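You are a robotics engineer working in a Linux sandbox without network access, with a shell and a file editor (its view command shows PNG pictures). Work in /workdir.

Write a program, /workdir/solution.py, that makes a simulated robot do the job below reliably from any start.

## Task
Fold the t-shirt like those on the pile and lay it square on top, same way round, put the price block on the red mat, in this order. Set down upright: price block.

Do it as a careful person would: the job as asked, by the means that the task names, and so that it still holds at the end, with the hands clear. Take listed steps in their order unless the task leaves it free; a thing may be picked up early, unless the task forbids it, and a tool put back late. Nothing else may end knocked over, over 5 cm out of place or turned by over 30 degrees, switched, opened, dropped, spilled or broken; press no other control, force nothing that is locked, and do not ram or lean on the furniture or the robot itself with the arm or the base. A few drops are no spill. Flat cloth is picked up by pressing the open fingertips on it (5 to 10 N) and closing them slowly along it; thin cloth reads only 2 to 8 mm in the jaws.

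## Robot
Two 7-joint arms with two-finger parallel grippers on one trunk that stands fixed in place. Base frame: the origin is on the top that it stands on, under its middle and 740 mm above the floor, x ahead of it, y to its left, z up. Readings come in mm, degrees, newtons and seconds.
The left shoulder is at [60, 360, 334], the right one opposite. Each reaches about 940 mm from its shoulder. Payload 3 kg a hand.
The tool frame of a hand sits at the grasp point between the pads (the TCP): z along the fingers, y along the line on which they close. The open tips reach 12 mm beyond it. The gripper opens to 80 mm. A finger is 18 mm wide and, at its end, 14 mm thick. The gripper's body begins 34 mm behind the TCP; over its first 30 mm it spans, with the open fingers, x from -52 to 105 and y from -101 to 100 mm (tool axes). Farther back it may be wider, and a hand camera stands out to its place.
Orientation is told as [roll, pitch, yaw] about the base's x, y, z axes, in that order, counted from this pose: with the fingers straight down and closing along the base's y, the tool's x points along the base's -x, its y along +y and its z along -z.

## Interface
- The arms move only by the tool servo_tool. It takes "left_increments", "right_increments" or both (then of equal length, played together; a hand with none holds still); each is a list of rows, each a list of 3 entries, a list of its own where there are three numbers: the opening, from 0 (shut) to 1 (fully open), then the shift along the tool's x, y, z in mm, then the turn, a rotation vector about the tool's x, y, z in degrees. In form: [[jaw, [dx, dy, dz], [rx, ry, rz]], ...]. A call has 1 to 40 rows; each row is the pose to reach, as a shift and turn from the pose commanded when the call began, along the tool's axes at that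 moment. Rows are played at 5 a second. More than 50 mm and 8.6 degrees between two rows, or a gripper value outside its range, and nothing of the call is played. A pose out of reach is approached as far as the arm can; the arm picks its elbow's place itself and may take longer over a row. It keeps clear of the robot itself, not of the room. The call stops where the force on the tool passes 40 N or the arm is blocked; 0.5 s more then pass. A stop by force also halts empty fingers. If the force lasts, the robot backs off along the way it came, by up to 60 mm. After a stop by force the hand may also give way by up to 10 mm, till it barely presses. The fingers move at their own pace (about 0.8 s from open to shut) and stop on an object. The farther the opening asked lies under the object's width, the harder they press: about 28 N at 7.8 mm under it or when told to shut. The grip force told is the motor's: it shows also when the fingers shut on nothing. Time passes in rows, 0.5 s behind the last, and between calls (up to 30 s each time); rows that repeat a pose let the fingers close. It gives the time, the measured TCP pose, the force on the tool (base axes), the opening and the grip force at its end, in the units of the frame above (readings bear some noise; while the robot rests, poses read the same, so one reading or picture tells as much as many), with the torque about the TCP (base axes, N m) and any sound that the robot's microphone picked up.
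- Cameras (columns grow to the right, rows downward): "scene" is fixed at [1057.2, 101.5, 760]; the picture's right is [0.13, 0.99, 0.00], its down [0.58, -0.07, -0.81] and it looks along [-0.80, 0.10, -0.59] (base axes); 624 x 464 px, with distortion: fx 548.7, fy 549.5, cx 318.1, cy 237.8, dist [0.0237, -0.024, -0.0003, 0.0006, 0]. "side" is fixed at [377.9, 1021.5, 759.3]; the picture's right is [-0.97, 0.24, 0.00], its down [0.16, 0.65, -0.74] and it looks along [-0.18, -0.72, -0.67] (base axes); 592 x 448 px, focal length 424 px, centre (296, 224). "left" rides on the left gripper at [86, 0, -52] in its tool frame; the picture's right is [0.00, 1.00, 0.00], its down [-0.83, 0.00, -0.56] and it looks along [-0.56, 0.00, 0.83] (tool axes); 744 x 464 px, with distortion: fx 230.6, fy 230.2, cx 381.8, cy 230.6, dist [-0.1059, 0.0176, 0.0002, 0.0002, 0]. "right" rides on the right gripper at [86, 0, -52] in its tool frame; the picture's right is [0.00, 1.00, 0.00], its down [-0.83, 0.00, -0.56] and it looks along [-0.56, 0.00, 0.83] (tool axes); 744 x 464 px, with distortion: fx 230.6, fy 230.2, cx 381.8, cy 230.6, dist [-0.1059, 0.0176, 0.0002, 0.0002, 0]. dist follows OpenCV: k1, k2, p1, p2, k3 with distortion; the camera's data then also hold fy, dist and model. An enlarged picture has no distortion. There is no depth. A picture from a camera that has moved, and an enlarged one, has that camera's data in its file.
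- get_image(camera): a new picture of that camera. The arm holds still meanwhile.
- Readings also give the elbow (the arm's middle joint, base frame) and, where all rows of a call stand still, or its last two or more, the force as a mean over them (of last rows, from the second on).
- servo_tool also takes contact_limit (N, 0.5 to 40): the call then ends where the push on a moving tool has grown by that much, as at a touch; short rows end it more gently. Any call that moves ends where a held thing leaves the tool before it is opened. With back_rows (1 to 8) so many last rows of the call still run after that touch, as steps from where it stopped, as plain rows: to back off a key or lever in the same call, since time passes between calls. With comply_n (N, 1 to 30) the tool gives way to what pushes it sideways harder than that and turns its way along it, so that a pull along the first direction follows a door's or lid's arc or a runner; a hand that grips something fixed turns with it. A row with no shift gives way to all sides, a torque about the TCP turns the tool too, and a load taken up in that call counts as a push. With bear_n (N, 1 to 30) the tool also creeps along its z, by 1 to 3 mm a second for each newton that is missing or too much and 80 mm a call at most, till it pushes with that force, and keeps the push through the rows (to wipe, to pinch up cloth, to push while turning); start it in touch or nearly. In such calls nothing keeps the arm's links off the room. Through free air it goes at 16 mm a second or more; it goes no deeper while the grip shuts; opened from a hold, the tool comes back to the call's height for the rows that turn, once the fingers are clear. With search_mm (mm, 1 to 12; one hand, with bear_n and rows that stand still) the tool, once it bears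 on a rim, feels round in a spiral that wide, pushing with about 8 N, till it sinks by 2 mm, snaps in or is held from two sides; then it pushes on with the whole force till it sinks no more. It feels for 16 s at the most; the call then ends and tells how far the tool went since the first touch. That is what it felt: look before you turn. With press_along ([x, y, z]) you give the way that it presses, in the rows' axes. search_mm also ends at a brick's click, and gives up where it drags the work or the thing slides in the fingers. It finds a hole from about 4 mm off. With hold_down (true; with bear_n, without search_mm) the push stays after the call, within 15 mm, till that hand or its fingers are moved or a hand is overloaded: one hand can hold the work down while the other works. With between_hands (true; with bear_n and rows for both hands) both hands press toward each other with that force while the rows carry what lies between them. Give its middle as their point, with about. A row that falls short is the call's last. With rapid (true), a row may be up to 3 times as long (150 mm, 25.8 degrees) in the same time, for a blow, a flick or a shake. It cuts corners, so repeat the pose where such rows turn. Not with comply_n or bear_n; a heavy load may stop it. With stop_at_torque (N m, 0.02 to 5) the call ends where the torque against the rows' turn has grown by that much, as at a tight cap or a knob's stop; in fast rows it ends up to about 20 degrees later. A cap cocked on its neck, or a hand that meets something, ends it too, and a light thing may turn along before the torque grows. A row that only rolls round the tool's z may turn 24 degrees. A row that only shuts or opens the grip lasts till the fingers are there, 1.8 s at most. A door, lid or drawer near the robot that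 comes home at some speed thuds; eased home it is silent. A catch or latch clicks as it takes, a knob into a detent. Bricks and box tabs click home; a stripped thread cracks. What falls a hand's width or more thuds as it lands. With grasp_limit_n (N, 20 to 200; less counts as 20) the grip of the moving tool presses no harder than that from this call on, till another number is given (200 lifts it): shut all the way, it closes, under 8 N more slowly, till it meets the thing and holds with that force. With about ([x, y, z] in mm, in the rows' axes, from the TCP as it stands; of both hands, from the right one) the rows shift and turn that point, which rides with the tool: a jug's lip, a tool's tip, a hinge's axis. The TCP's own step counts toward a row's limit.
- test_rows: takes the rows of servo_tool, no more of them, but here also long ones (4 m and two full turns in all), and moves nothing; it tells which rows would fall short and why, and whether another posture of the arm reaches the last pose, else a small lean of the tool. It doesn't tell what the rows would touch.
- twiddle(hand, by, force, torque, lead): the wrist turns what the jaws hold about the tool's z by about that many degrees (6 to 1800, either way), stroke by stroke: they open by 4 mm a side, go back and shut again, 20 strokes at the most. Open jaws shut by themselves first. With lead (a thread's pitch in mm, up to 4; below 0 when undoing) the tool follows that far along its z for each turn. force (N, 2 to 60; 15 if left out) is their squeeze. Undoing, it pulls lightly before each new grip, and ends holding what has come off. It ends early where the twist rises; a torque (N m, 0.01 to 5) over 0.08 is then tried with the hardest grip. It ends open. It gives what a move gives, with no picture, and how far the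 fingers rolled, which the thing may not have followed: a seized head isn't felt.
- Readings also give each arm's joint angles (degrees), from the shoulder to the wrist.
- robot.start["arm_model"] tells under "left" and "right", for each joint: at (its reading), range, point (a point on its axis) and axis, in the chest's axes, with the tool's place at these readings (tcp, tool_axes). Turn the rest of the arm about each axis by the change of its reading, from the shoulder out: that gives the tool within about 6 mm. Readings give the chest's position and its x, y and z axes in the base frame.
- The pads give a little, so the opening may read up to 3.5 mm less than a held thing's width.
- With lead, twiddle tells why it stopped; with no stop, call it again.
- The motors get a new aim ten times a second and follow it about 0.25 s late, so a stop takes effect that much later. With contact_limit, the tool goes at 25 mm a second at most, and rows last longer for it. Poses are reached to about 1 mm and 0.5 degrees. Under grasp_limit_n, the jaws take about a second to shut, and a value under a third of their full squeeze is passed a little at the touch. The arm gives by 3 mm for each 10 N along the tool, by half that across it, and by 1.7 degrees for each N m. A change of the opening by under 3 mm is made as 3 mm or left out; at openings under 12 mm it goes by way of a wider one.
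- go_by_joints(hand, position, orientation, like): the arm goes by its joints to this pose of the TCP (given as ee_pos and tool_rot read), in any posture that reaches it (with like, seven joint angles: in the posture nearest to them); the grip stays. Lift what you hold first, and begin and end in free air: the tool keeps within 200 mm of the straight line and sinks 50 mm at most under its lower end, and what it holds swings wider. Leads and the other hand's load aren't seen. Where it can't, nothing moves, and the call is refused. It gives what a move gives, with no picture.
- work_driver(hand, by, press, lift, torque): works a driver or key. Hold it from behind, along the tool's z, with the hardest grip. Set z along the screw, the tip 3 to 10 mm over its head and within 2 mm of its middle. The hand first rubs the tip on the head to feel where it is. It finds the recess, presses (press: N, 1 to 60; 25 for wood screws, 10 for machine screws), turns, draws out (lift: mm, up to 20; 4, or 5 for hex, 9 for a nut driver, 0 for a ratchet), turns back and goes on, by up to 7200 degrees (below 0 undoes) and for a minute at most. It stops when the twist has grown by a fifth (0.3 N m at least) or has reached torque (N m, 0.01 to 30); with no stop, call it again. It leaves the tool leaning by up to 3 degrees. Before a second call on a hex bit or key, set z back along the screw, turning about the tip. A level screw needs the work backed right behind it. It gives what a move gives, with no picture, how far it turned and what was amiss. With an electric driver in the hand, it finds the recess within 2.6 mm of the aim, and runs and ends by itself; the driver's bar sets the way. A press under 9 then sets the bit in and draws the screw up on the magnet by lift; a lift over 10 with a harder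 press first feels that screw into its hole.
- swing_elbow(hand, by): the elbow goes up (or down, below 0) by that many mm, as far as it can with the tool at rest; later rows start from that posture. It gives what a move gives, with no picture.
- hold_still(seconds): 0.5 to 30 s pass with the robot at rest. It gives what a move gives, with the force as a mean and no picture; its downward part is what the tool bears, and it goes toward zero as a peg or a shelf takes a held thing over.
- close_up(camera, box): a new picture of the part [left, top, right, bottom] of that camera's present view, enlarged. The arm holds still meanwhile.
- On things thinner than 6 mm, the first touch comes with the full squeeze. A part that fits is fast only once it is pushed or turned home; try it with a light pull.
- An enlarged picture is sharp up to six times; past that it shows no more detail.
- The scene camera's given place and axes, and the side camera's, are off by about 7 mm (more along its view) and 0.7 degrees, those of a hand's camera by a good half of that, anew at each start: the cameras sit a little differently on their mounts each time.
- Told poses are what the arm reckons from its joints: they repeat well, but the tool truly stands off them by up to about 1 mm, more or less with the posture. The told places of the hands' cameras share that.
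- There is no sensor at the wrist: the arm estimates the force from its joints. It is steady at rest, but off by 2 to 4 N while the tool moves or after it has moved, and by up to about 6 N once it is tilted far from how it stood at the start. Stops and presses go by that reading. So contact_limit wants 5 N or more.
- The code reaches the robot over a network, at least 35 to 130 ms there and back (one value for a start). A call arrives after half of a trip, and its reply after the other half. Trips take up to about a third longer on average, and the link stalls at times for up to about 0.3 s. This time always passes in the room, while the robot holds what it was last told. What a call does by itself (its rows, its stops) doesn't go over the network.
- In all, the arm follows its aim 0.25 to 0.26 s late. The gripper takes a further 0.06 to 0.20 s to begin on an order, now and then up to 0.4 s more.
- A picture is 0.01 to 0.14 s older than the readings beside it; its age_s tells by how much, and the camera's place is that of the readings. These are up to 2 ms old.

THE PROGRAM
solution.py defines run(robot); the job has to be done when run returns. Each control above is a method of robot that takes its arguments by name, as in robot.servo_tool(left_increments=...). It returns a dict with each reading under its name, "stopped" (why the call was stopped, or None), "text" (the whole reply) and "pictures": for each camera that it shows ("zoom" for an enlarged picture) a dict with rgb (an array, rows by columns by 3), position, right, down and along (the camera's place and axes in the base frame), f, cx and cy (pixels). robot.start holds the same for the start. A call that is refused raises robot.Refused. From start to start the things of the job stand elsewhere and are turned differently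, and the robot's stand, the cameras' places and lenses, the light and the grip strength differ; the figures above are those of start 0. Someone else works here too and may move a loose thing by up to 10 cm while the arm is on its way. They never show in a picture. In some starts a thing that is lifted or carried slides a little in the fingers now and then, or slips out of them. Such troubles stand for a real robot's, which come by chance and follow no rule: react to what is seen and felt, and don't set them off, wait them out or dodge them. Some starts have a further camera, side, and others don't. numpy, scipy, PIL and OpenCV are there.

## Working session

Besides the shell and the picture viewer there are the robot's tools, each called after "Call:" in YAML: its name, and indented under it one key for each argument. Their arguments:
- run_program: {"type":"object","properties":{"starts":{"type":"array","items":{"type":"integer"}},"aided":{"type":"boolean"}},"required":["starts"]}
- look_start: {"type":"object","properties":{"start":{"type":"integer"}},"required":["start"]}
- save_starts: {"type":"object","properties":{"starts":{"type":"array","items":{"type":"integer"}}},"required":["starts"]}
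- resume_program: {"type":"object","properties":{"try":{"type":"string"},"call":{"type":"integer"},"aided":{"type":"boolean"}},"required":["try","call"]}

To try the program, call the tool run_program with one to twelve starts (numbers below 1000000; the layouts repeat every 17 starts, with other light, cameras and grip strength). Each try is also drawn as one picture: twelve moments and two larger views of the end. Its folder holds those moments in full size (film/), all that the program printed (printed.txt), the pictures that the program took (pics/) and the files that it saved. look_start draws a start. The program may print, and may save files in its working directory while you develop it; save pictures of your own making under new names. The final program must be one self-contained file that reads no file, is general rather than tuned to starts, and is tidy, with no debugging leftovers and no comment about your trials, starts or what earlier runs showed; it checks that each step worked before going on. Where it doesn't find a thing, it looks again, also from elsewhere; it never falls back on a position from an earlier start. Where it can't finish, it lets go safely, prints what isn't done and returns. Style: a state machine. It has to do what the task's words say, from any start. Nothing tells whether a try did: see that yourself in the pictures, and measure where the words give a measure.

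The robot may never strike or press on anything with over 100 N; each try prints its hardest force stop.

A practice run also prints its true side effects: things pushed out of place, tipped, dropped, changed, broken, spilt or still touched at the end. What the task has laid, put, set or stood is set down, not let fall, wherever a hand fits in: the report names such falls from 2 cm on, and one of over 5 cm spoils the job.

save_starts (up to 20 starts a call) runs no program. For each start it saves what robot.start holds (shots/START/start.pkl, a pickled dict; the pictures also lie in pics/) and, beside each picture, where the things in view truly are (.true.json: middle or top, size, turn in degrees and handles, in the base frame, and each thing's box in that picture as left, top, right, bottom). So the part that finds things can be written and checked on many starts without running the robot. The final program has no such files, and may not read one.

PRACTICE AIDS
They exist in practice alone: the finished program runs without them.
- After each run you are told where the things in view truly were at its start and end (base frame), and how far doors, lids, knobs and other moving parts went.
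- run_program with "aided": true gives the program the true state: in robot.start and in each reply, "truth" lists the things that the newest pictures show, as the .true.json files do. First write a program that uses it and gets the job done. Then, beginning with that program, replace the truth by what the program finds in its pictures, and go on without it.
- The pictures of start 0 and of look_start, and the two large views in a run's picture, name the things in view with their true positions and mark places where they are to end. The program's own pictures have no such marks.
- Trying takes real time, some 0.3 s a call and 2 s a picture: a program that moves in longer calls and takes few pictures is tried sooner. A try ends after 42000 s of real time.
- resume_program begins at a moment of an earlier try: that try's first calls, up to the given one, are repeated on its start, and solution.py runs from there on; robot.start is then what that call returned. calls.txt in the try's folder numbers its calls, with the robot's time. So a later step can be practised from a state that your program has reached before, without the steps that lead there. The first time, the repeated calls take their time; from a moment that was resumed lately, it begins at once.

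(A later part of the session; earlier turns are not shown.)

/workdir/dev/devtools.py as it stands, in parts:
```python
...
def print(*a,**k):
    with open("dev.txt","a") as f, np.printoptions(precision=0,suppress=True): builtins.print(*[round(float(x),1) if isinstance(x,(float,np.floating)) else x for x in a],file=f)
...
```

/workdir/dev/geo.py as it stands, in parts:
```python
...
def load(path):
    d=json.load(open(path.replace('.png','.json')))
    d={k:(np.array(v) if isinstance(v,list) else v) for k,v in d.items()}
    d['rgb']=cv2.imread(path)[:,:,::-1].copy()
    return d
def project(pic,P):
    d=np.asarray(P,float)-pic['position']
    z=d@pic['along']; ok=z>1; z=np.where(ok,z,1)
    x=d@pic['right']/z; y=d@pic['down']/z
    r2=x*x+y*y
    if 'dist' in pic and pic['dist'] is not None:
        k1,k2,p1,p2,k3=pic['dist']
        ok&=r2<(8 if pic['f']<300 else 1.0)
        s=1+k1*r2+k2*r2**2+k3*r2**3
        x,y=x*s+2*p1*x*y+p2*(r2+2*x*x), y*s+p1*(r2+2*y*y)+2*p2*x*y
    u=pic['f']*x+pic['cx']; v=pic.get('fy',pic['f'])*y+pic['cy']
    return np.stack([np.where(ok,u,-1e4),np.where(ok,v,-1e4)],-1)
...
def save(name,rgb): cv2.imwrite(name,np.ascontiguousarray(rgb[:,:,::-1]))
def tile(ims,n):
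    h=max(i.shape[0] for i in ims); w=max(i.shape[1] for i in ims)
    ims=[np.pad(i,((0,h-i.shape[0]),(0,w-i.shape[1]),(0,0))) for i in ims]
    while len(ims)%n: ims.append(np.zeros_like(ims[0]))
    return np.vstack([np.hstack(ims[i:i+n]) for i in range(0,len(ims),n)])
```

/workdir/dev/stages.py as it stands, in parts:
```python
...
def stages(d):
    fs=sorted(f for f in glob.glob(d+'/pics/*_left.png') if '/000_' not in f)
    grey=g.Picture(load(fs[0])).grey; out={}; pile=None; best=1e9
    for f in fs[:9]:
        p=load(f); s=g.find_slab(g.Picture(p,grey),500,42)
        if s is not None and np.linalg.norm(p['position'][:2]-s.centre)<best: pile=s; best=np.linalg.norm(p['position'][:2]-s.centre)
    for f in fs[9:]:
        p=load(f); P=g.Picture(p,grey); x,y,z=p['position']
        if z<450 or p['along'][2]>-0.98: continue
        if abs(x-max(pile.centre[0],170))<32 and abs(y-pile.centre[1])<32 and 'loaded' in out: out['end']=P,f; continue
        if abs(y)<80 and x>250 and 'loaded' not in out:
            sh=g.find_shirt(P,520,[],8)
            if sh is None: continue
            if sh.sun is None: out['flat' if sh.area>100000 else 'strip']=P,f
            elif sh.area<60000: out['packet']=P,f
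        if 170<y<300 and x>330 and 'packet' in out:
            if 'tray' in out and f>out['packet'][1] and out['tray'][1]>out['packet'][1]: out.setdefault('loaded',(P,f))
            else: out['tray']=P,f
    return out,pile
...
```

View /tmp/s.png

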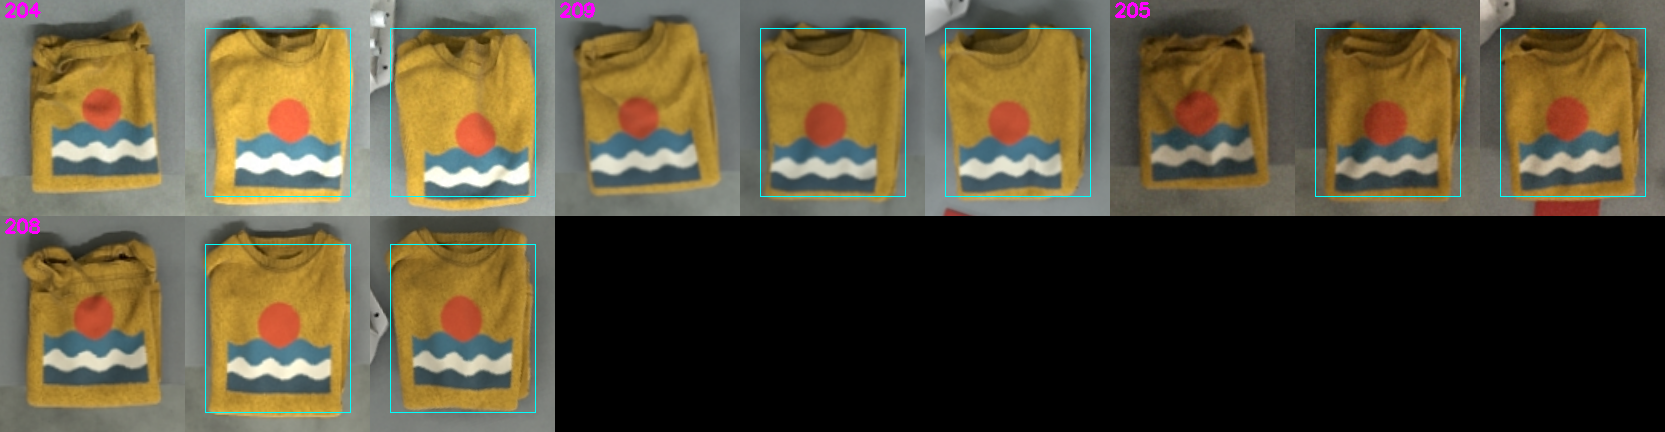

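```bash
cd /workdir/dev && ls ../runs/069_start204/pics | grep png | tail -14; python3 - <<'E'
from geo import *
import glob
fs=sorted(glob.glob('/workdir/runs/069_start204/pics/*.png'))[-10:]
ims=[]
for f in fs:
    im=cv2.cvtColor(cv2.imread(f),cv2.COLOR_BGR2RGB); im=cv2.resize(im,(620,387)); cv2.putText(im,f.split('/')[-1],(4,16),0,0.6,(255,0,255),2); ims.append(im)
save('/tmp/s.png',tile(ims,3))
E
```

```text
162_left.png
163_left.png
174_left.png
176_left.png
188_left.png
204_left.png
205_left.png
207_left.png
210_left.png
212_left.png
214_left.png
224_left.png
226_left.png
228_left.png
```

View /tmp/s.png

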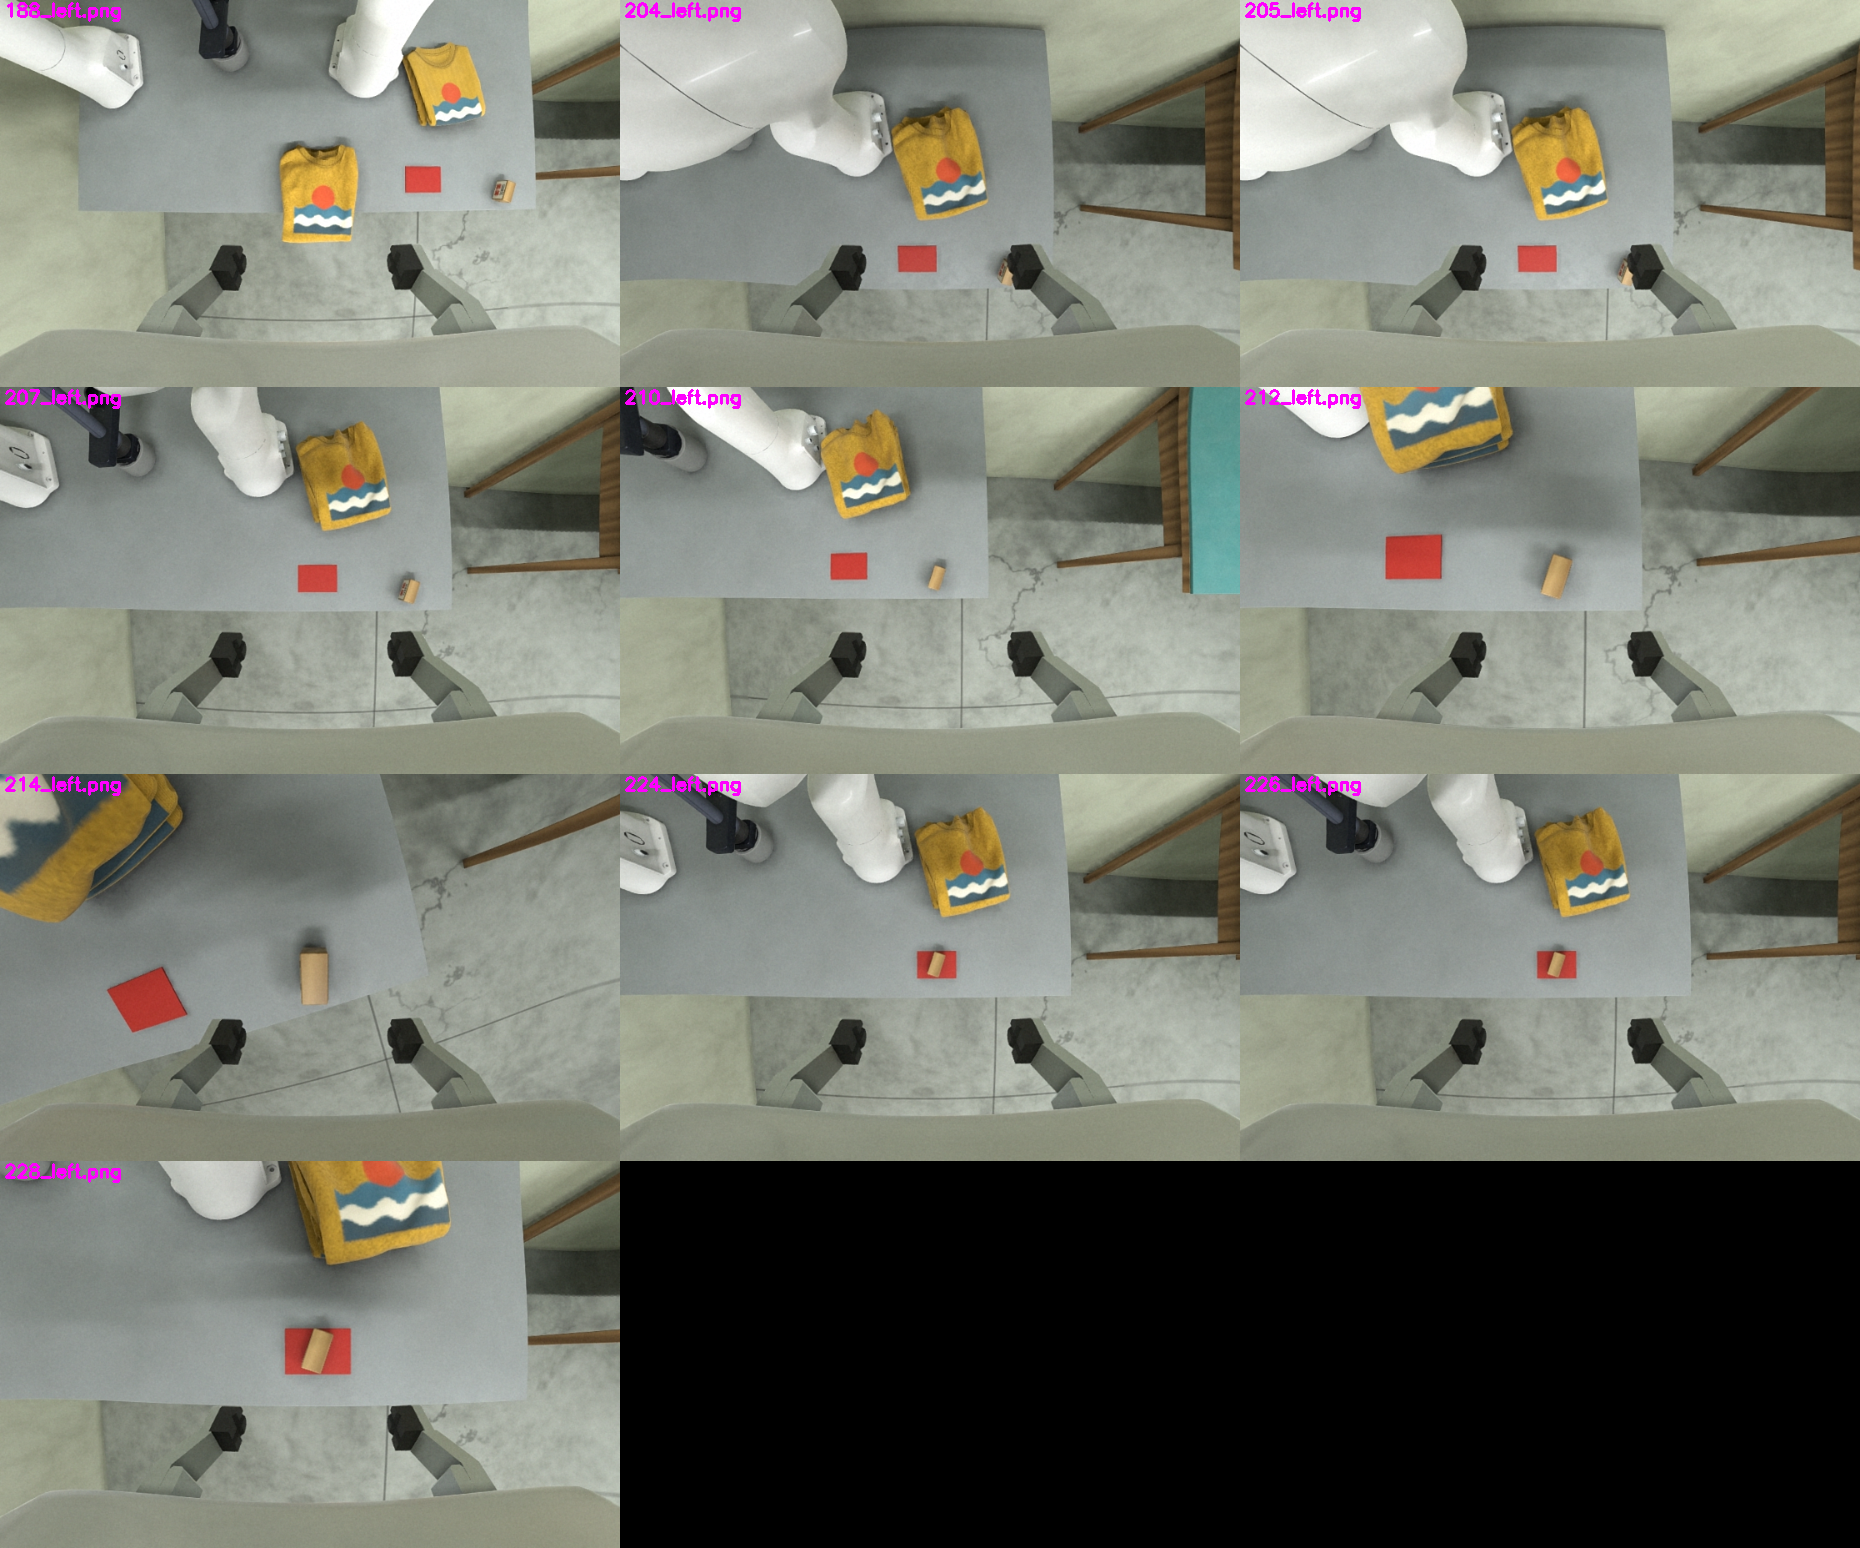

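```bash
cd /workdir/dev && python3 - <<'E'
from geo import *
import glob
ims=[]
for d in sorted(glob.glob('/workdir/runs/069_*')):
    f=sorted(glob.glob(d+'/pics/*_left.png'))
    # low views
    c=[x for x in f[-9:] if load(x)['position'][2]<330]
    im=cv2.cvtColor(cv2.imread(c[0]),cv2.COLOR_BGR2RGB)[0:230,130:560]
    im2=cv2.cvtColor(cv2.imread(c[-1]),cv2.COLOR_BGR2RGB)[0:150,170:600]
    im=np.vstack([im,im2]).copy(); cv2.putText(im,d[-3:],(4,16),0,0.6,(255,0,255),2); ims.append(im)
save('/tmp/s.png',tile(ims,4))
E
tail -62 ../runs/069_start200/calls.txt | awk '{printf "%s %s %s | ", $1,$2,$4}'; ls ../runs/069_start200/pics | grep png | tail -22 | tr '\n' ' '
```

```text
299 728.5 servo_tool | 300 729.8 go_by_joints | 301 732.8 go_by_joints | 302 738.0 servo_tool | 303 740.5 go_by_joints | 304 745.7 servo_tool | 305 747.5 go_by_joints | 306 749.1 servo_tool | 307 749.2 get_image | 308 749.5 get_image | 309 751.3 go_by_joints | 310 751.4 get_image | 311 752.9 go_by_joints | 312 753.0 get_image | 313 754.7 go_by_joints | 314 754.8 get_image | 315 761.9 go_by_joints | 316 762.0 get_image | 317 763.8 servo_tool | 318 766.0 servo_tool | 319 767.6 servo_tool | 320 771.4 servo_tool | 321 772.5 servo_tool | 322 773.9 servo_tool | 323 775.5 servo_tool | 324 780.0 go_by_joints | 325 781.0 servo_tool | 326 781.1 get_image | 327 782.2 go_by_joints | 328 782.3 get_image | 329 784.2 go_by_joints | 330 784.3 get_image | 331 792.2 go_by_joints | 332 792.3 get_image | 333 793.9 servo_tool | 334 796.2 servo_tool | 335 797.8 servo_tool | 336 799.7 servo_tool | 337 800.8 servo_tool | 338 802.4 servo_tool | 339 804.0 servo_tool | 340 808.5 go_by_joints | 341 808.6 get_image | 342 809.7 go_by_joints | 343 809.8 get_image | 344 811.7 go_by_joints | 345 811.8 get_image | 346 819.6 go_by_joints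 | 347 819.7 get_image | 348 821.4 servo_tool | 349 823.7 servo_tool | 350 825.3 servo_tool | 351 829.9 servo_tool | 352 831.5 servo_tool | 353 834.1 servo_tool | 354 838.8 go_by_joints | 355 840.0 servo_tool | 356 840.1 get_image | 357 841.2 go_by_joints | 358 841.3 get_image | 359 843.0 go_by_joints | 360 843.1 get_image | 314_left.png 315_left.png 324_left.png 326_left.png 338_left.png 355_left.png 356_left.png 358_left.png 360_left.png 362_left.png 364_left.png 374_left.png 376_left.png 378_left.png 381_left.png 390_left.png 392_left.png 394_left.png 396_left.png 406_left.png 408_left.png 410_left.png 
```

View /tmp/s.png

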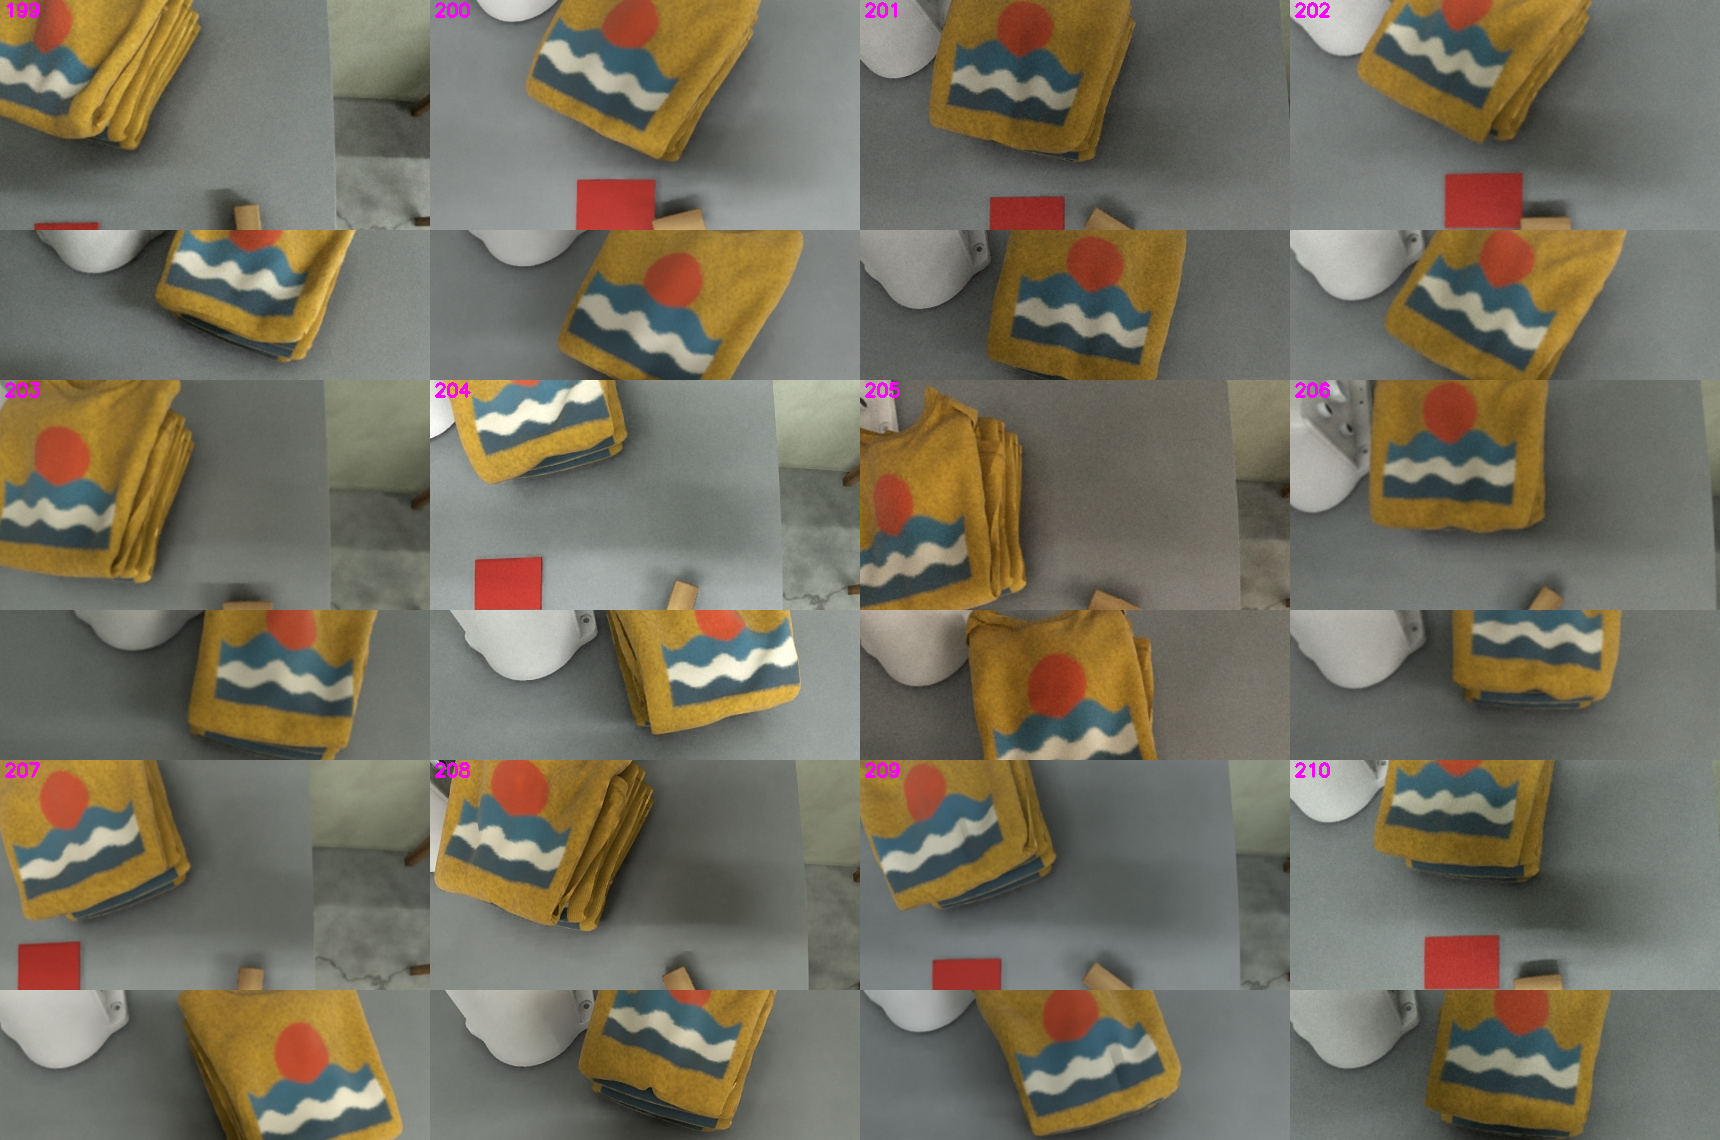

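```bash
cd /workdir/dev && python3 - <<'E'
from geo import *
import glob
fs=sorted(glob.glob('/workdir/runs/069_start200/pics/*.png'))[-16:]
ims=[]
for f in fs:
    p=load(f); print(f[-12:],np.round(p['position']),np.round(p['along'],2),np.round(p['right'],2))
    im=cv2.cvtColor(cv2.imread(f),cv2.COLOR_BGR2RGB); im=cv2.resize(im,(480,300)); cv2.putText(im,f.split('/')[-1],(4,16),0,0.6,(255,0,255),2); ims.append(im)
save('/tmp/s.png',tile(ims,4))
E
grep -n "def let_go" -A32 ../src/50_job.py; grep -n "def carry" -A16 ../src/50_job.py
```

```text
356_left.png [217. 558. 490.] [ 0.01  0.   -1.  ] [-0.  1.  0.]
358_left.png [399. 517. 490.] [ 0.  0. -1.] [0. 1. 0.]
360_left.png [430. 644. 490.] [ 0.   -0.01 -1.  ] [-0.    1.   -0.01]
362_left.png [427. 644. 289.] [ 0.01  0.   -1.  ] [-0.  1.  0.]
364_left.png [507. 682. 191.] [-0.5  -0.25 -0.83] [ 0.44 -0.9   0.  ]
374_left.png [399. 518. 489.] [ 0.01  0.   -1.  ] [0. 1. 0.]
376_left.png [399. 518. 489.] [ 0.01  0.   -1.  ] [0. 1. 0.]
378_left.png [424. 598. 289.] [ 0.  0. -1.] [-0.  1.  0.]
381_left.png [509. 619. 192.] [-0.54 -0.13 -0.83] [ 0.24 -0.97 -0.  ]
390_left.png [398. 518. 489.] [ 0.01  0.   -1.  ] [-0.  1.  0.]
392_left.png [398. 518. 489.] [ 0.01  0.   -1.  ] [-0.  1.  0.]
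394_left.png [425. 598. 289.] [ 0. -0. -1.] [-0.  1. -0.]
396_left.png [511. 616. 191.] [-0.55 -0.12 -0.83] [ 0.21 -0.98  0.  ]
406_left.png [398. 519. 489.] [ 0.01 -0.   -1.  ] [ 0.  1. -0.]
408_left.png [398. 519. 489.] [ 0.01 -0.   -1.  ] [ 0.  1. -0.]
410_left.png [396. 520. 289.] [ 0.  0. -1.] [-0.  1.  0.]
124:    def let_go(self):
125-        """Lowers what the hands hold to the table, opens them and draws them back."""
126-        body = self.body
127-
128-        def move(ways, **options):
129-            if ways:
130-                body.move(ways, may_stop=True, **options)
131-
132-        def places(hands):
133-            return [(hand, body.position(hand)) for hand in hands]
134-
135-        holding = [hand for hand in HANDS if body.holds(hand)]
136-        move({hand: [Way([np.clip(p[0], 290, self.edge - 70), p[1], 170], step=30)]
137-              for hand, p in places(holding) if p[2] > 190})
138-        move({hand: [Way(at(p, min(p[2], 18 if body.gap(hand) > 20 else 45)))] for hand, p in places(holding)},
139-             contact_limit=9)
140-        busy = [hand for hand, p in places(HANDS) if body.jaw[hand] == 0 or p[2] < 130]
141-        move({hand: [Way(jaw=min(max(body.jaw[hand], body.gap(hand) / 80 + 0.3), 1.0), rows=3)] for hand in busy})
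142-        back = {hand: p - 50 * body.axes(hand)[:, 2] for hand, p in places(busy)}
143-        move({hand: [Way(p, step=20), Way(at(p, max(p[2], 150)))] for hand, p in back.items()})
144-        self.holder = None
145-
146-    # ------------------------------------------------------------------------ states: getting to know the table
147-
148-    def survey(self):
149-        """Lets each hand's camera see the table's colour, then finds the front edge, the mat and the pile."""
150-        self.look_down(np.array([300.0, -400.0]))
151-        self.look_down(np.array([300.0, 330.0]))
152-        self.edge = self.body.room.front_edge = self.measure_front_edge()
153-        self.align_camera()
154-        self.pile = self.search("pile", lambda picture: find_slab(picture, self.edge, 2 * Slab.THICKNESS))
155-        self.home = self.pile
156-        return self.clear_front if self.home.is_in_the_middle() else self.lift_heap
118:    def carry(self, ways, failure=Setback, **options):
119-        """Moves hands that hold something, and checks that those that stay shut still hold it."""
120-        self.body.move(ways, **options)
121-        if any(self.body.jaw[hand] == 0 and not self.body.holds(hand) for hand in ways):
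122-            raise failure("it slipped out of the fingers")
123-
124-    def let_go(self):
125-        """Lowers what the hands hold to the table, opens them and draws them back."""
126-        body = self.body
127-
128-        def move(ways, **options):
129-            if ways:
130-                body.move(ways, may_stop=True, **options)
131-
132-        def places(hands):
133-            return [(hand, body.position(hand)) for hand in hands]
134-
```

View /tmp/s.png

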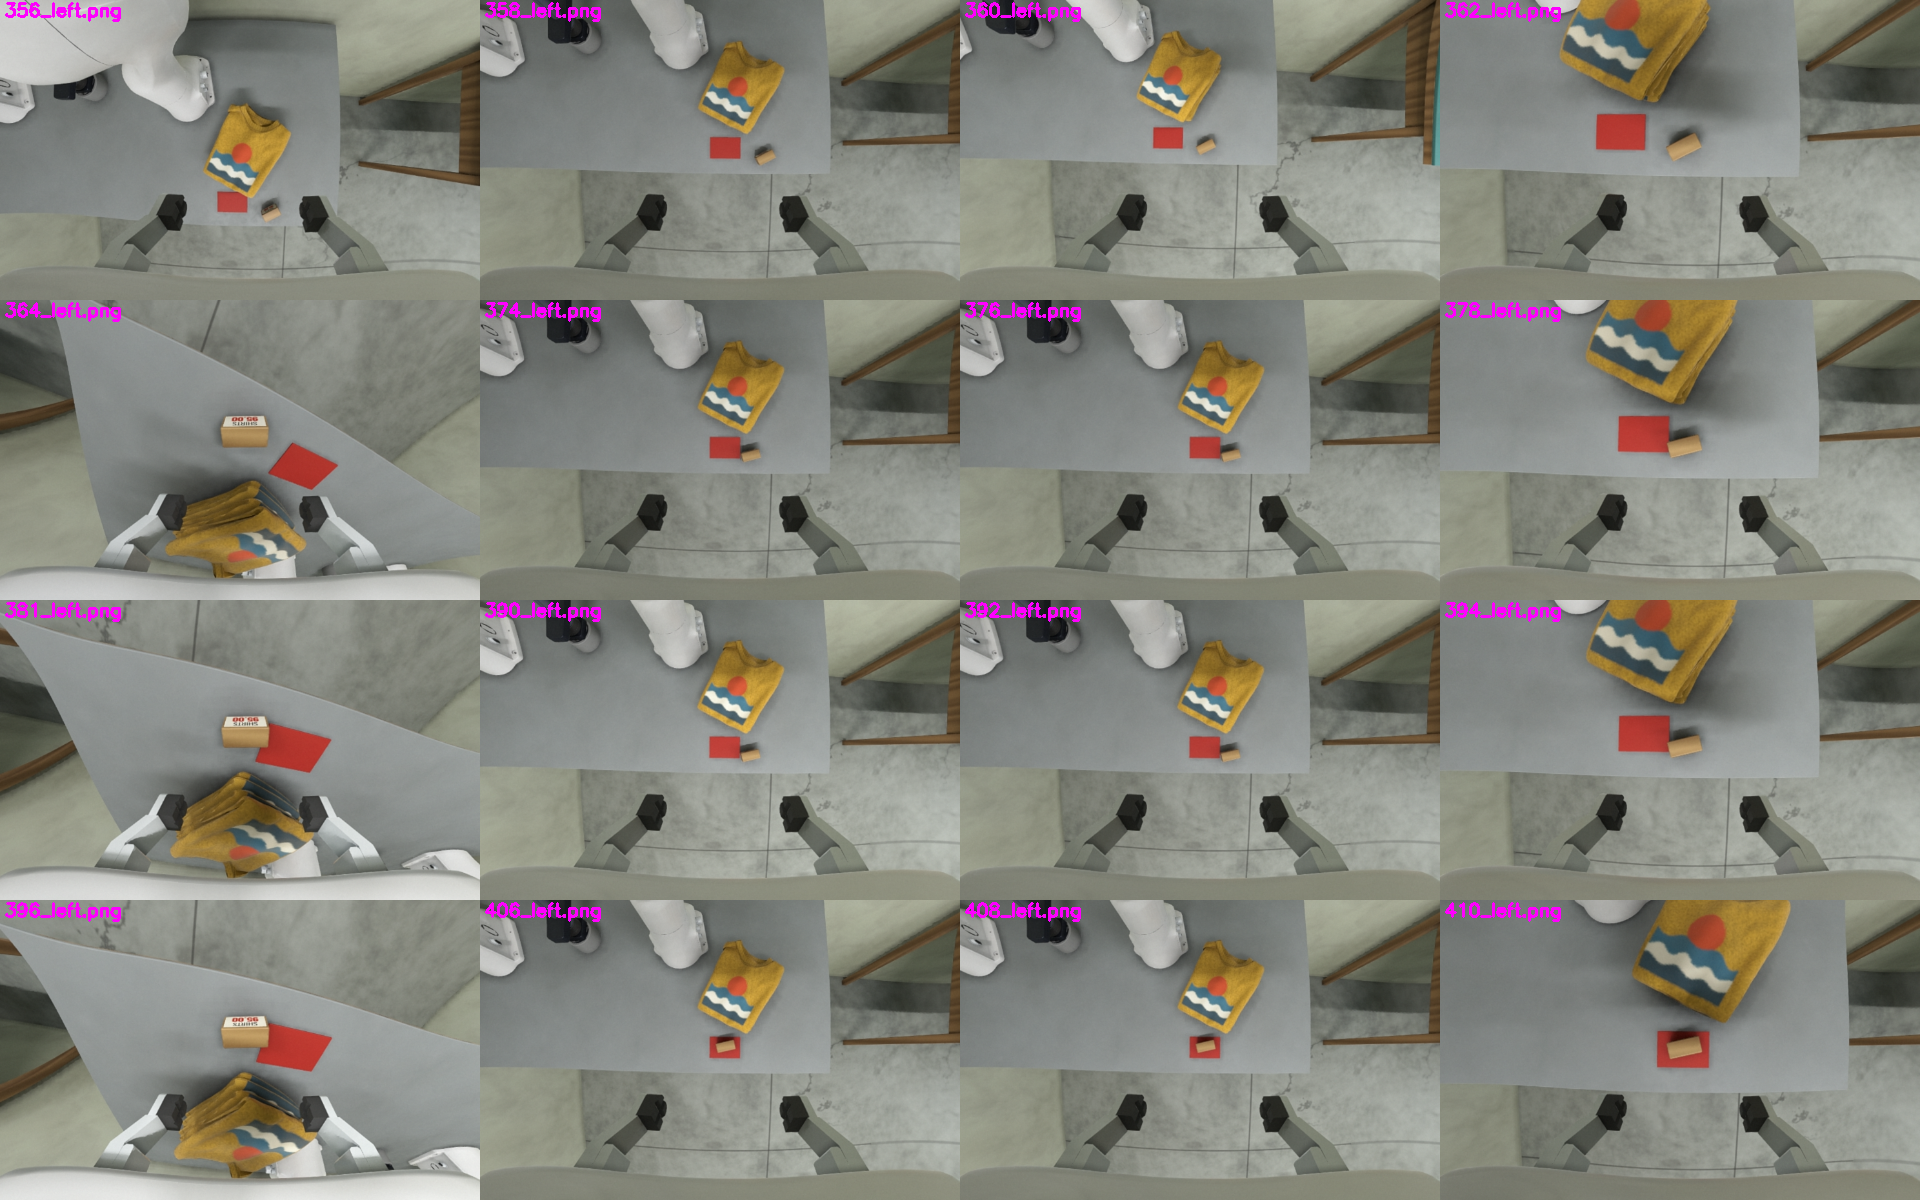

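```bash
cd /workdir/dev && cat known3.py; cat resume.py; cat e36.py; cat ../mk.sh; grep -n "MOST_\w* *[=,]" ../src/50_job.py; cat devtools.py | head -80
```

```text
"""known3.py RUN START...: what a final try knew when the tray was loaded (from its pictures)"""
import sys,glob,os,re
from geo import *
G={}; exec(open('/workdir/dev/final_v4.py').read(),G); g=type('g',(),G)
out={}
for st in sys.argv[2:]:
    d='/workdir/runs/%s_start%s'%(sys.argv[1],st)
    key=lambda f:int(os.path.basename(f).split('_')[0])
    allp=sorted((f for f in glob.glob(d+'/pics/*.png') if '/000_' not in f),key=key)
    idx=[int(l.split()[0]) for l in open(d+'/calls.txt') if 'get_image' in l]
    assert len(idx)==len(allp)
    fs=[f for f in allp if 'left' in f]; fr=[f for f in allp if 'right' in f]
    grey=g.Picture(load(fs[0])).grey
    two=[g.Picture(load(f),grey) for f in fs[:8] if abs(load(f)['right'][0])>0.9][:2]
    a,b=(g.find_mat(p,500) for p in two); mis=np.linalg.solve((two[0].frame[:2,:2]-two[1].frame[:2,:2]).T,a.centre-b.centre)
    mat=(a.centre+b.centre)/2; edge=432 if mat[0]<370 else 482
    def pic(f):
        p=g.Picture(load(f),grey); p.position-=mis@p.frame[:2]; return p
    P=[load(f)['position'] for f in fs]
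    desk=[i for i,p in enumerate(P) if abs(p[1]-245)<60 and p[2]>400 and p[0]>340]
    it,isun=desk[-2:]
    tray=g.find_slab(pic(fs[it]),edge,0,P[it][:2]-[50,0])
    ipk=max(i for i in range(it) if abs(P[i][1])<120 and P[i][2]>400 and P[i][0]>250)
    ip0=max(i for i in range(ipk) if abs(P[i][1])<120 and P[i][2]>400 and P[i][0]>250)
    cands=[]
    for i in range(ip0+1,ipk):
        if P[i][2]>400 and P[i][0]<330 and P[i][1]>400:
            s=g.find_slab(pic(fs[i]),edge,42)
            if s: cands.append(np.r_[s.centre,s.angle].round(1).tolist())
    pile=[c for c in cands if np.hypot(c[0]-cands[0][0],c[1]-cands[0][1])<8]
    pile=pile[max(len(pile)-2,0)]
    sl=g.Slab(pile[:2],pile[2],42)
    pk=g.Packet(g.find_shirt(pic(fs[ipk]),edge,[sl,tray],12.0)); r=lambda v:np.round(np.array(v,float),1).tolist()
    out[int(st)]=dict(grey=dict(left=r(grey),right=r(g.Picture(load(fr[0])).grey)),mis=r(mis),mat=r(mat),edge=edge,pile=pile,tray=r([*tray.centre,tray.angle]),
        packet={k:r(getattr(pk,k)) for k in('centre','angle','length','width','sides','sun','sun_to_fold')})
    call=idx[allp.index(fs[isun])]; out[int(st)]['call']=call
    out[int(st)]['clock']=float([l for l in open(d+'/calls.txt') if int(l.split()[0])==call][0].split()[1])
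    sun=g.find_sun(pic(fs[isun]),edge,41,tray.centre)
    print('#',st,'call',call,cands,'tray',r([*tray.centre,tray.angle]),'offset',r(tray.local(sun.centre)+[pk.sun_to_fold-108,pk.sides.mean()-pk.sun[1]]),'F',r(pk.sun_to_fold),'len',r(pk.length))
print('KNOWN =',out)
def resumed(robot,start):
    k=KNOWN[start]; job=Dev(Logged(robot)); job.edge=job.body.room.front_edge=k['edge']
    job.grey={c:np.array(v) for c,v in k['grey'].items()}; job.misalignment['left']=np.array(k['mis'])
    job.pile=job.home=Slab(k['pile'][:2],k['pile'][2],42); job.tray=Slab(k['tray'][:2],k['tray'][2],0)
    job.mat=Box(np.array(k['mat'])+np.array([[-35,-50],[35,50]]),90)
    p=job.packet=Packet.__new__(Packet)
    for n,v in k['packet'].items(): setattr(p,n,np.array(v) if isinstance(v,list) else v)
    p.along=direction(p.angle); p.across=leftward(p.along); job.undone=[STACK,PLACE]
    return job
def endview(job,name):
    P=job.look_down(job.within_view(job.pile.centre)); print("AT",name); tshirt(job.body); job.slabs()
    a,b=np.meshgrid(np.arange(-140,140,.7),np.arange(-140,140,.7),indexing='ij'); s=job.pile
    im=np.ascontiguousarray(P.sample(P.rgb,np.dstack([s.centre+a[...,None]*s.along+b[...,None]*s.across,np.full(a.shape,76.)])).astype(np.uint8))
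    cv2.rectangle(im,(65,51),(335,363),(0,255,255),1); ims=[im]
    for cam,P in CAMS.items():
        tip=at(s.point(30),70); u,v=P.project(tip); h=160*P.focal[0]/np.linalg.norm(tip-P.position); H,W=P.rgb.shape[:2]
        u,v=np.clip(u,h,W-h),np.clip(v,h,H-h)
        ims.append(cv2.resize(np.asarray(job.body.call("close_up",camera=cam,box=[int(u-h),int(v-h),int(u+h),int(v+h)])["pictures"]["zoom"]["rgb"]),(400,400),interpolation=cv2.INTER_AREA))
    im=np.ascontiguousarray(np.hstack(ims).astype(np.uint8)); cv2.putText(im,name,(4,16),0,0.6,(255,0,255),2); SHOTS.append(im)
    cv2.imwrite("shots.png",np.vstack(SHOTS)[:,:,::-1])
def stroke(self,path,jaw):
    pile, options, costs = self.pile, [], []
    for yaw, lean, swing in itertools.product((0, 180), (35, 45, 25), (0, -10, 10, -20, 20)):
        axes = turn(at(pile.along, 0), swing) @ tool(pile.angle + yaw, lean * np.cos(np.radians(yaw)))
        def way(along, z, **more):
            return tip_at(at(pile.point(along), pile.base + Slab.THICKNESS + z), axes, **more)
        options.append([way(140, 90, jaw=jaw), way(path[0][0], 85)]+[way(a,z,step=12) for a,z in path]+[way(path[-1][0]+15,90)])
        costs.append(0.4 * abs(lean - 35) + abs(swing))
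    plan = self.body.plan({"left": options}, {"left": costs})
    self.body.begin(plan)
    self.body.move(plan.ways)
SHOTS=[]; CAMS={}
def run(robot):
    start=min(KNOWN,key=lambda s:abs(KNOWN[s]['clock']-robot.start['clock']))
    job=resumed(robot,start); print("BEGIN",start)
    try:
        for cam in ("scene","side"):
            try: CAMS[cam]=Picture(job.body.call("get_image",camera=cam)["pictures"][cam])
            except NoRoom: pass
        job.return_tray(); job.watch(); job.slabs(); job.push_tray_home(); endview(job,"home")
        job.smooth_shirt(); endview(job,"smooth")
    except Exception:
        import traceback; print(traceback.format_exc()); job.watch()
STROKES=[([(15,36),(110,28)],0.25),([(15,28),(110,20)],0.25)]
#!/bin/sh
# usage: mk.sh dev/file.py  -> builds solution.py from the library and an experiment
cd /workdir; cat src/[0-8]*.py dev/devtools.py "$@" > solution.py; python3 -m py_compile solution.py; rm -rf __pycache__
12:    MOST_REPEATS, MOST_RESTARTS, MOST_TRIES = 5, 6, 30
import time, pickle, builtins, sys
def print(*a,**k):
    with open("dev.txt","a") as f, np.printoptions(precision=0,suppress=True): builtins.print(*[round(float(x),1) if isinstance(x,(float,np.floating)) else x for x in a],file=f)
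class Logged:
    def __init__(self, robot):
        self._r = robot; self.start = robot.start; self.Refused = robot.Refused; self.n=0; self.t=robot.start["clock"]
    def __getattr__(self, name):
        def call(**kw):
            t=time.time()
            r = getattr(self._r, name)(**kw)
            self.n+=1
            with open("log.pkl", "ab") as f: pickle.dump((name, kw, {k: v for k, v in r.items() if k != "pictures"}), f)
            if "clock" in r and name not in ("get_image","close_up"):
                hs=[h for h in HANDS if h+"_increments" in kw or kw.get("hand")==h]
                print("  #%d %s t=%.0f (+%.1f, real %.0f)"%(self.n,name[:5],r["clock"],r["clock"]-self.t,time.time()-t), *["%s %s %s F%s gap %s/%s"%(h[0].upper(),np.round(r[h+"_ee_pos"]).astype(int).tolist(),np.round(r[h+"_tool_rot"]).astype(int).tolist(),np.round(r[h+"_contact_force"]).astype(int).tolist(),r[h+"_finger_gap"],r[h+"_grip_force"]) for h in hs], "STOP "+r["stopped"][:110] if r["stopped"] else "")
            self.t=r.get("clock",self.t)
            return r
        return call
def tshirt(b):
    ts=[t for t in b.reading.get("truth",[]) if t["name"]=="yellow t-shirt"]
    if ts: b.known=ts[0]; print("  truth",*[np.array(ts[0][k]).astype(int).tolist() for k in ("own_corners","neck","top_z")],ts[0]["lies_open"])
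    return getattr(b,"known",None)
def explain(b,name,p):
    room=b.room; out=[]; name=sys._getframe(2).f_code.co_name
    for hand,q in p.postures.items():
        arm=room.arms[hand]; centres,radii=arm.spheres(q),arm.radii
        moving,wrist,foot=arm.link>=2,arm.link>=5,arm.link<=1
        c,r=centres[:,moving],radii[moving]; fixed=room.TRUNK
        own=np.linalg.norm(centres[:,wrist,None]-centres[:,None,foot],axis=3)
        d=dict(trunk=(np.linalg.norm(c[:,:,None]-fixed[:,:3],axis=3)-r[:,None]-fixed[:,3]),back=(c[:,:,0]-r)-room.back_wall,side=(c[:,:,1]-r)-WORKSPACE_SIDES[0],
          table=3*(np.hypot(np.maximum(c[:,:-1,0]-room.front_edge,0),np.maximum(c[:,:-1,2],0))-r[:-1]),joint=3*np.minimum(q-arm.low,arm.high-q),own=own-radii[wrist,None]-radii[foot],jerk=36-2*np.abs(np.diff(q,axis=0,prepend=q[:1]))+35)
        tcp=arm.pose(q)[0]
        for k,v in d.items():
            if v.min()<15:
                i=np.unravel_index(v.argmin(),v.shape); out.append("%s.%s%s=%d@%s"%(hand[0],k,i[1]+1 if k in("joint","jerk") else "",v.min(),tcp[i[0]].astype(int).tolist()))
    if len(p.postures)==2:
        v=room.between(p.postures)
        if v.min()<25: out.append("between=%d@%s"%(v.min(),room.arms["left"].pose(p.postures["left"])[0][v.argmin()].astype(int).tolist()))
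    if name!="look_down" or p.clearance<15: print("PLAN",name,round(p.clearance),{h[0]:int(o) for h,o in p.option.items()},*out)
_plan=Body.plan
def _logged_plan(self,*a,**k):
    p=_plan(self,*a,**k); explain(self,"",p); return p
Body.plan=_logged_plan
class Dev(Job):
    def watch(self):
        for c in ("scene","side"):
            try: self.body.call("get_image",camera=c)
            except NoRoom: pass
        tshirt(self.body)
        if self.tray: self.slabs()
    def step(self,state):
        print("STATE",state.__name__,"call",self.body.robot.n)
        return super().step(state)
    def let_go(self):
        import traceback
        e=sys.exc_info()[1]
        if e is not None:
            if not isinstance(e,Setback): print("CRASH",traceback.format_exc())
            self.watch()
        return super().let_go()
    def check_packet(self):
        try: return super().check_packet()
        finally:
            p=self.packet
            if p: print("packet", p.centre, p.angle, p.length, p.width, p.sides, "full", 100 * p.fullness, "sun", p.sun, "F", p.sun_to_fold)
    def shirt_offset(self,slab):
        o=super().shirt_offset(slab); print("offset",o); self.watch(); return o
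    def slabs(self): print("  T",*["%s y%s t%s|"%(np.round(x["centre"]).astype(int).tolist(),x.get("yaw"),x.get("tilt")) for x in self.body.reading.get("truth",[]) if x["name"].startswith("folded")])
    def see_slab(self,*a):
        s=super().see_slab(*a); print("slab",s.centre,s.angle); self.slabs(); return s
    def named(self,p):
        t=tshirt(self.body)
        if not t: return ""
        d=np.linalg.norm(np.array(t["own_corners"])[:,:len(p)]-p,axis=1); return "%s(%d)"%(("hem0","hem1","sleeve2","sleeve3")[d.argmin()],d.min())
    def lift(self,hand,s,tip,*a): print("LIFT",hand,tip,self.named(tip),a[-1]); return super().lift(hand,s,tip,*a)
    def choose_tip(self,tips,axis):
        t=super().choose_tip(tips,axis); print("TIPS holder",self.named(self.body.position(self.holder)),[p.astype(int).tolist() for p in tips],"took",t,self.named(t)); return t
    def see_shirt(self,*a):
        s=super().see_shirt(*a); tshirt(self.body); return s
def drive(job,state,most=40):
```

```bash
cd /workdir && cat src/45_slab.py | sed -n 1,140p; sed -n 138,156p runs/069_start204/calls.txt
```

```text
# ---------------------------------------------------------------------------- carrying a pressed shirt

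class Slab:
    """A pressed shirt of the pile that lies at height `base`, and the poses of a hand that holds it by its fold.

    `along` runs from the collar to the fold. The lower finger reaches `depth` under the fold and tips the
    shirt up about its collar end; `slope` is that of the fingers.
    """

    LENGTH, THICKNESS = 216.0, 21.0
    SQUEEZED = 13.5  # what it reads in the jaws
    SUN = 32.0  # from the middle to the sun of its print

    def __init__(self, centre, angle, base):
        self.centre, self.angle, self.base = np.array(centre, float), wrap(angle), base
        self.along = direction(angle)
        self.across = leftward(self.along)

    point, local = Box.point, Box.local

    def is_in_the_middle(self):
        """Whether it lies where the t-shirt is spread out."""
        return abs(self.centre[1]) < 360

    def shoved_to(self, goal):
        """The side toward which it is pushed (as a turn from `along`), and its poses on a curve to the goal."""
        side, path = 90 * round(heading(self.local(goal.centre)) / 90), [self]
        while len(path) < 50:
            now = path[-1]
            ahead, gap = direction(now.angle + side), goal.centre - now.centre
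            left = gap @ ahead
            if left < 7:
                break
            bend = (6 * (gap @ leftward(ahead)) / left - 2 * np.radians(wrap(goal.angle - now.angle))) / left
            bend = np.clip(bend, -1 / 160, 1 / 160) * (left > 60)
            path.append(Slab(now.centre + 14 * ahead, now.angle + np.degrees(14 * bend), self.base))
        return side, path

    def way(self, side, tipped, slope, opening, depth, forward=0.0, lift=0.0, **more):
        """The waypoint at which the lower finger bears the fold, with the shirt tipped up by an angle."""
        axes = jaws_along_x(side, 90 - slope, 0, self.angle)
        x, z = self.LENGTH * direction(tipped)
        fold = at(self.point(x - self.LENGTH / 2 + forward), self.base + z + lift)
        upward = axes[:, 1] * np.sign(axes[2, 1])
        return Way(fold + (depth - FINGERTIP) * axes[:, 2] + opening / 2 * upward, axes, **more)

    def hook(self, side, depth):
        """On the pile: steep, open fingers go under the fold and tip the shirt till shutting them does the rest."""
        slope, tipped, first = 45, 15, 24
        return [self.way(side, 0, slope, 80, first, 68, 90, jaw=1.0), self.way(side, 0, slope, 80, first, 58, -6),
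                self.way(side, 0, slope, 80, first, 0, -6, step=12),
                self.way(side, tipped / 4, (slope + tipped) / 2, 80, (first + depth) / 2, step=8),
                self.way(side, tipped, tipped, self.THICKNESS, depth, step=8)]

    def scoop(self, side, depth):
        """At the table's edge: the upper fingertip follows the round of the fold, in under what lies on it."""
        def way(reach, z, slope, **more):
            axes = jaws_along_x(side, 90 - slope, 0, self.angle)
            upper_tip = at(self.point(self.LENGTH / 2 - reach), self.base + z)
            return tip_at(upper_tip - 15 * axes[:, 1] * np.sign(axes[2, 1]), axes, **more)
        return [way(-38, 100, 45, jaw=30 / 80), way(-34, 1, 45), way(-10, 1, 45, step=8), Way(),
                way(-7, 8.5, 45, step=4), way(2.5, 19, 45, step=4), way(7, 22, 28, step=4), way(13, 23, 13, step=4),
                way(depth, 23, 3, step=5), self.way(side, 4, 4, self.THICKNESS, depth, step=6)]

    def release(self, side, depth):
        """The collar end is set down, then the fingers open, let the fold down and come away clear of it."""
        slope, tipped, opening, last, lift = (42, 16, 66, 20, -5) if self.base else (25, 10, 80, 18, -8)
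        return [self.way(side, tipped, tipped, self.THICKNESS, depth, 0, 25, step=12),
                self.way(side, tipped, tipped, self.THICKNESS, depth, step=8),
                Way(jaw=0.5 * opening / 80), Way(jaw=0.8 * opening / 80), Way(jaw=opening / 80, rows=2),
                self.way(side, tipped / 4, (slope + tipped) / 2, opening, (depth + last) / 2, step=6),
                self.way(side, 0, slope, opening, last, 0, lift, step=5), Way(),
                self.way(side, 0, slope, opening, last, 60, lift, step=10),
                self.way(side, 0, slope, opening, last, 70, 110)]
138 333.5 s go_by_joints
139 333.6 s get_image
140 335.7 s go_by_joints
141 335.8 s get_image
142 343.0 s go_by_joints
143 346.0 s go_by_joints
144 348.4 s servo_tool
145 350.4 s servo_tool
146 356.4 s servo_tool
147 362.4 s servo_tool
148 365.0 s servo_tool
149 368.0 s go_by_joints
150 371.0 s go_by_joints
151 372.4 s servo_tool
152 372.5 s get_image
153 375.4 s go_by_joints
154 381.9 s servo_tool
155 383.4 s servo_tool
156 386.6 s servo_tool
```

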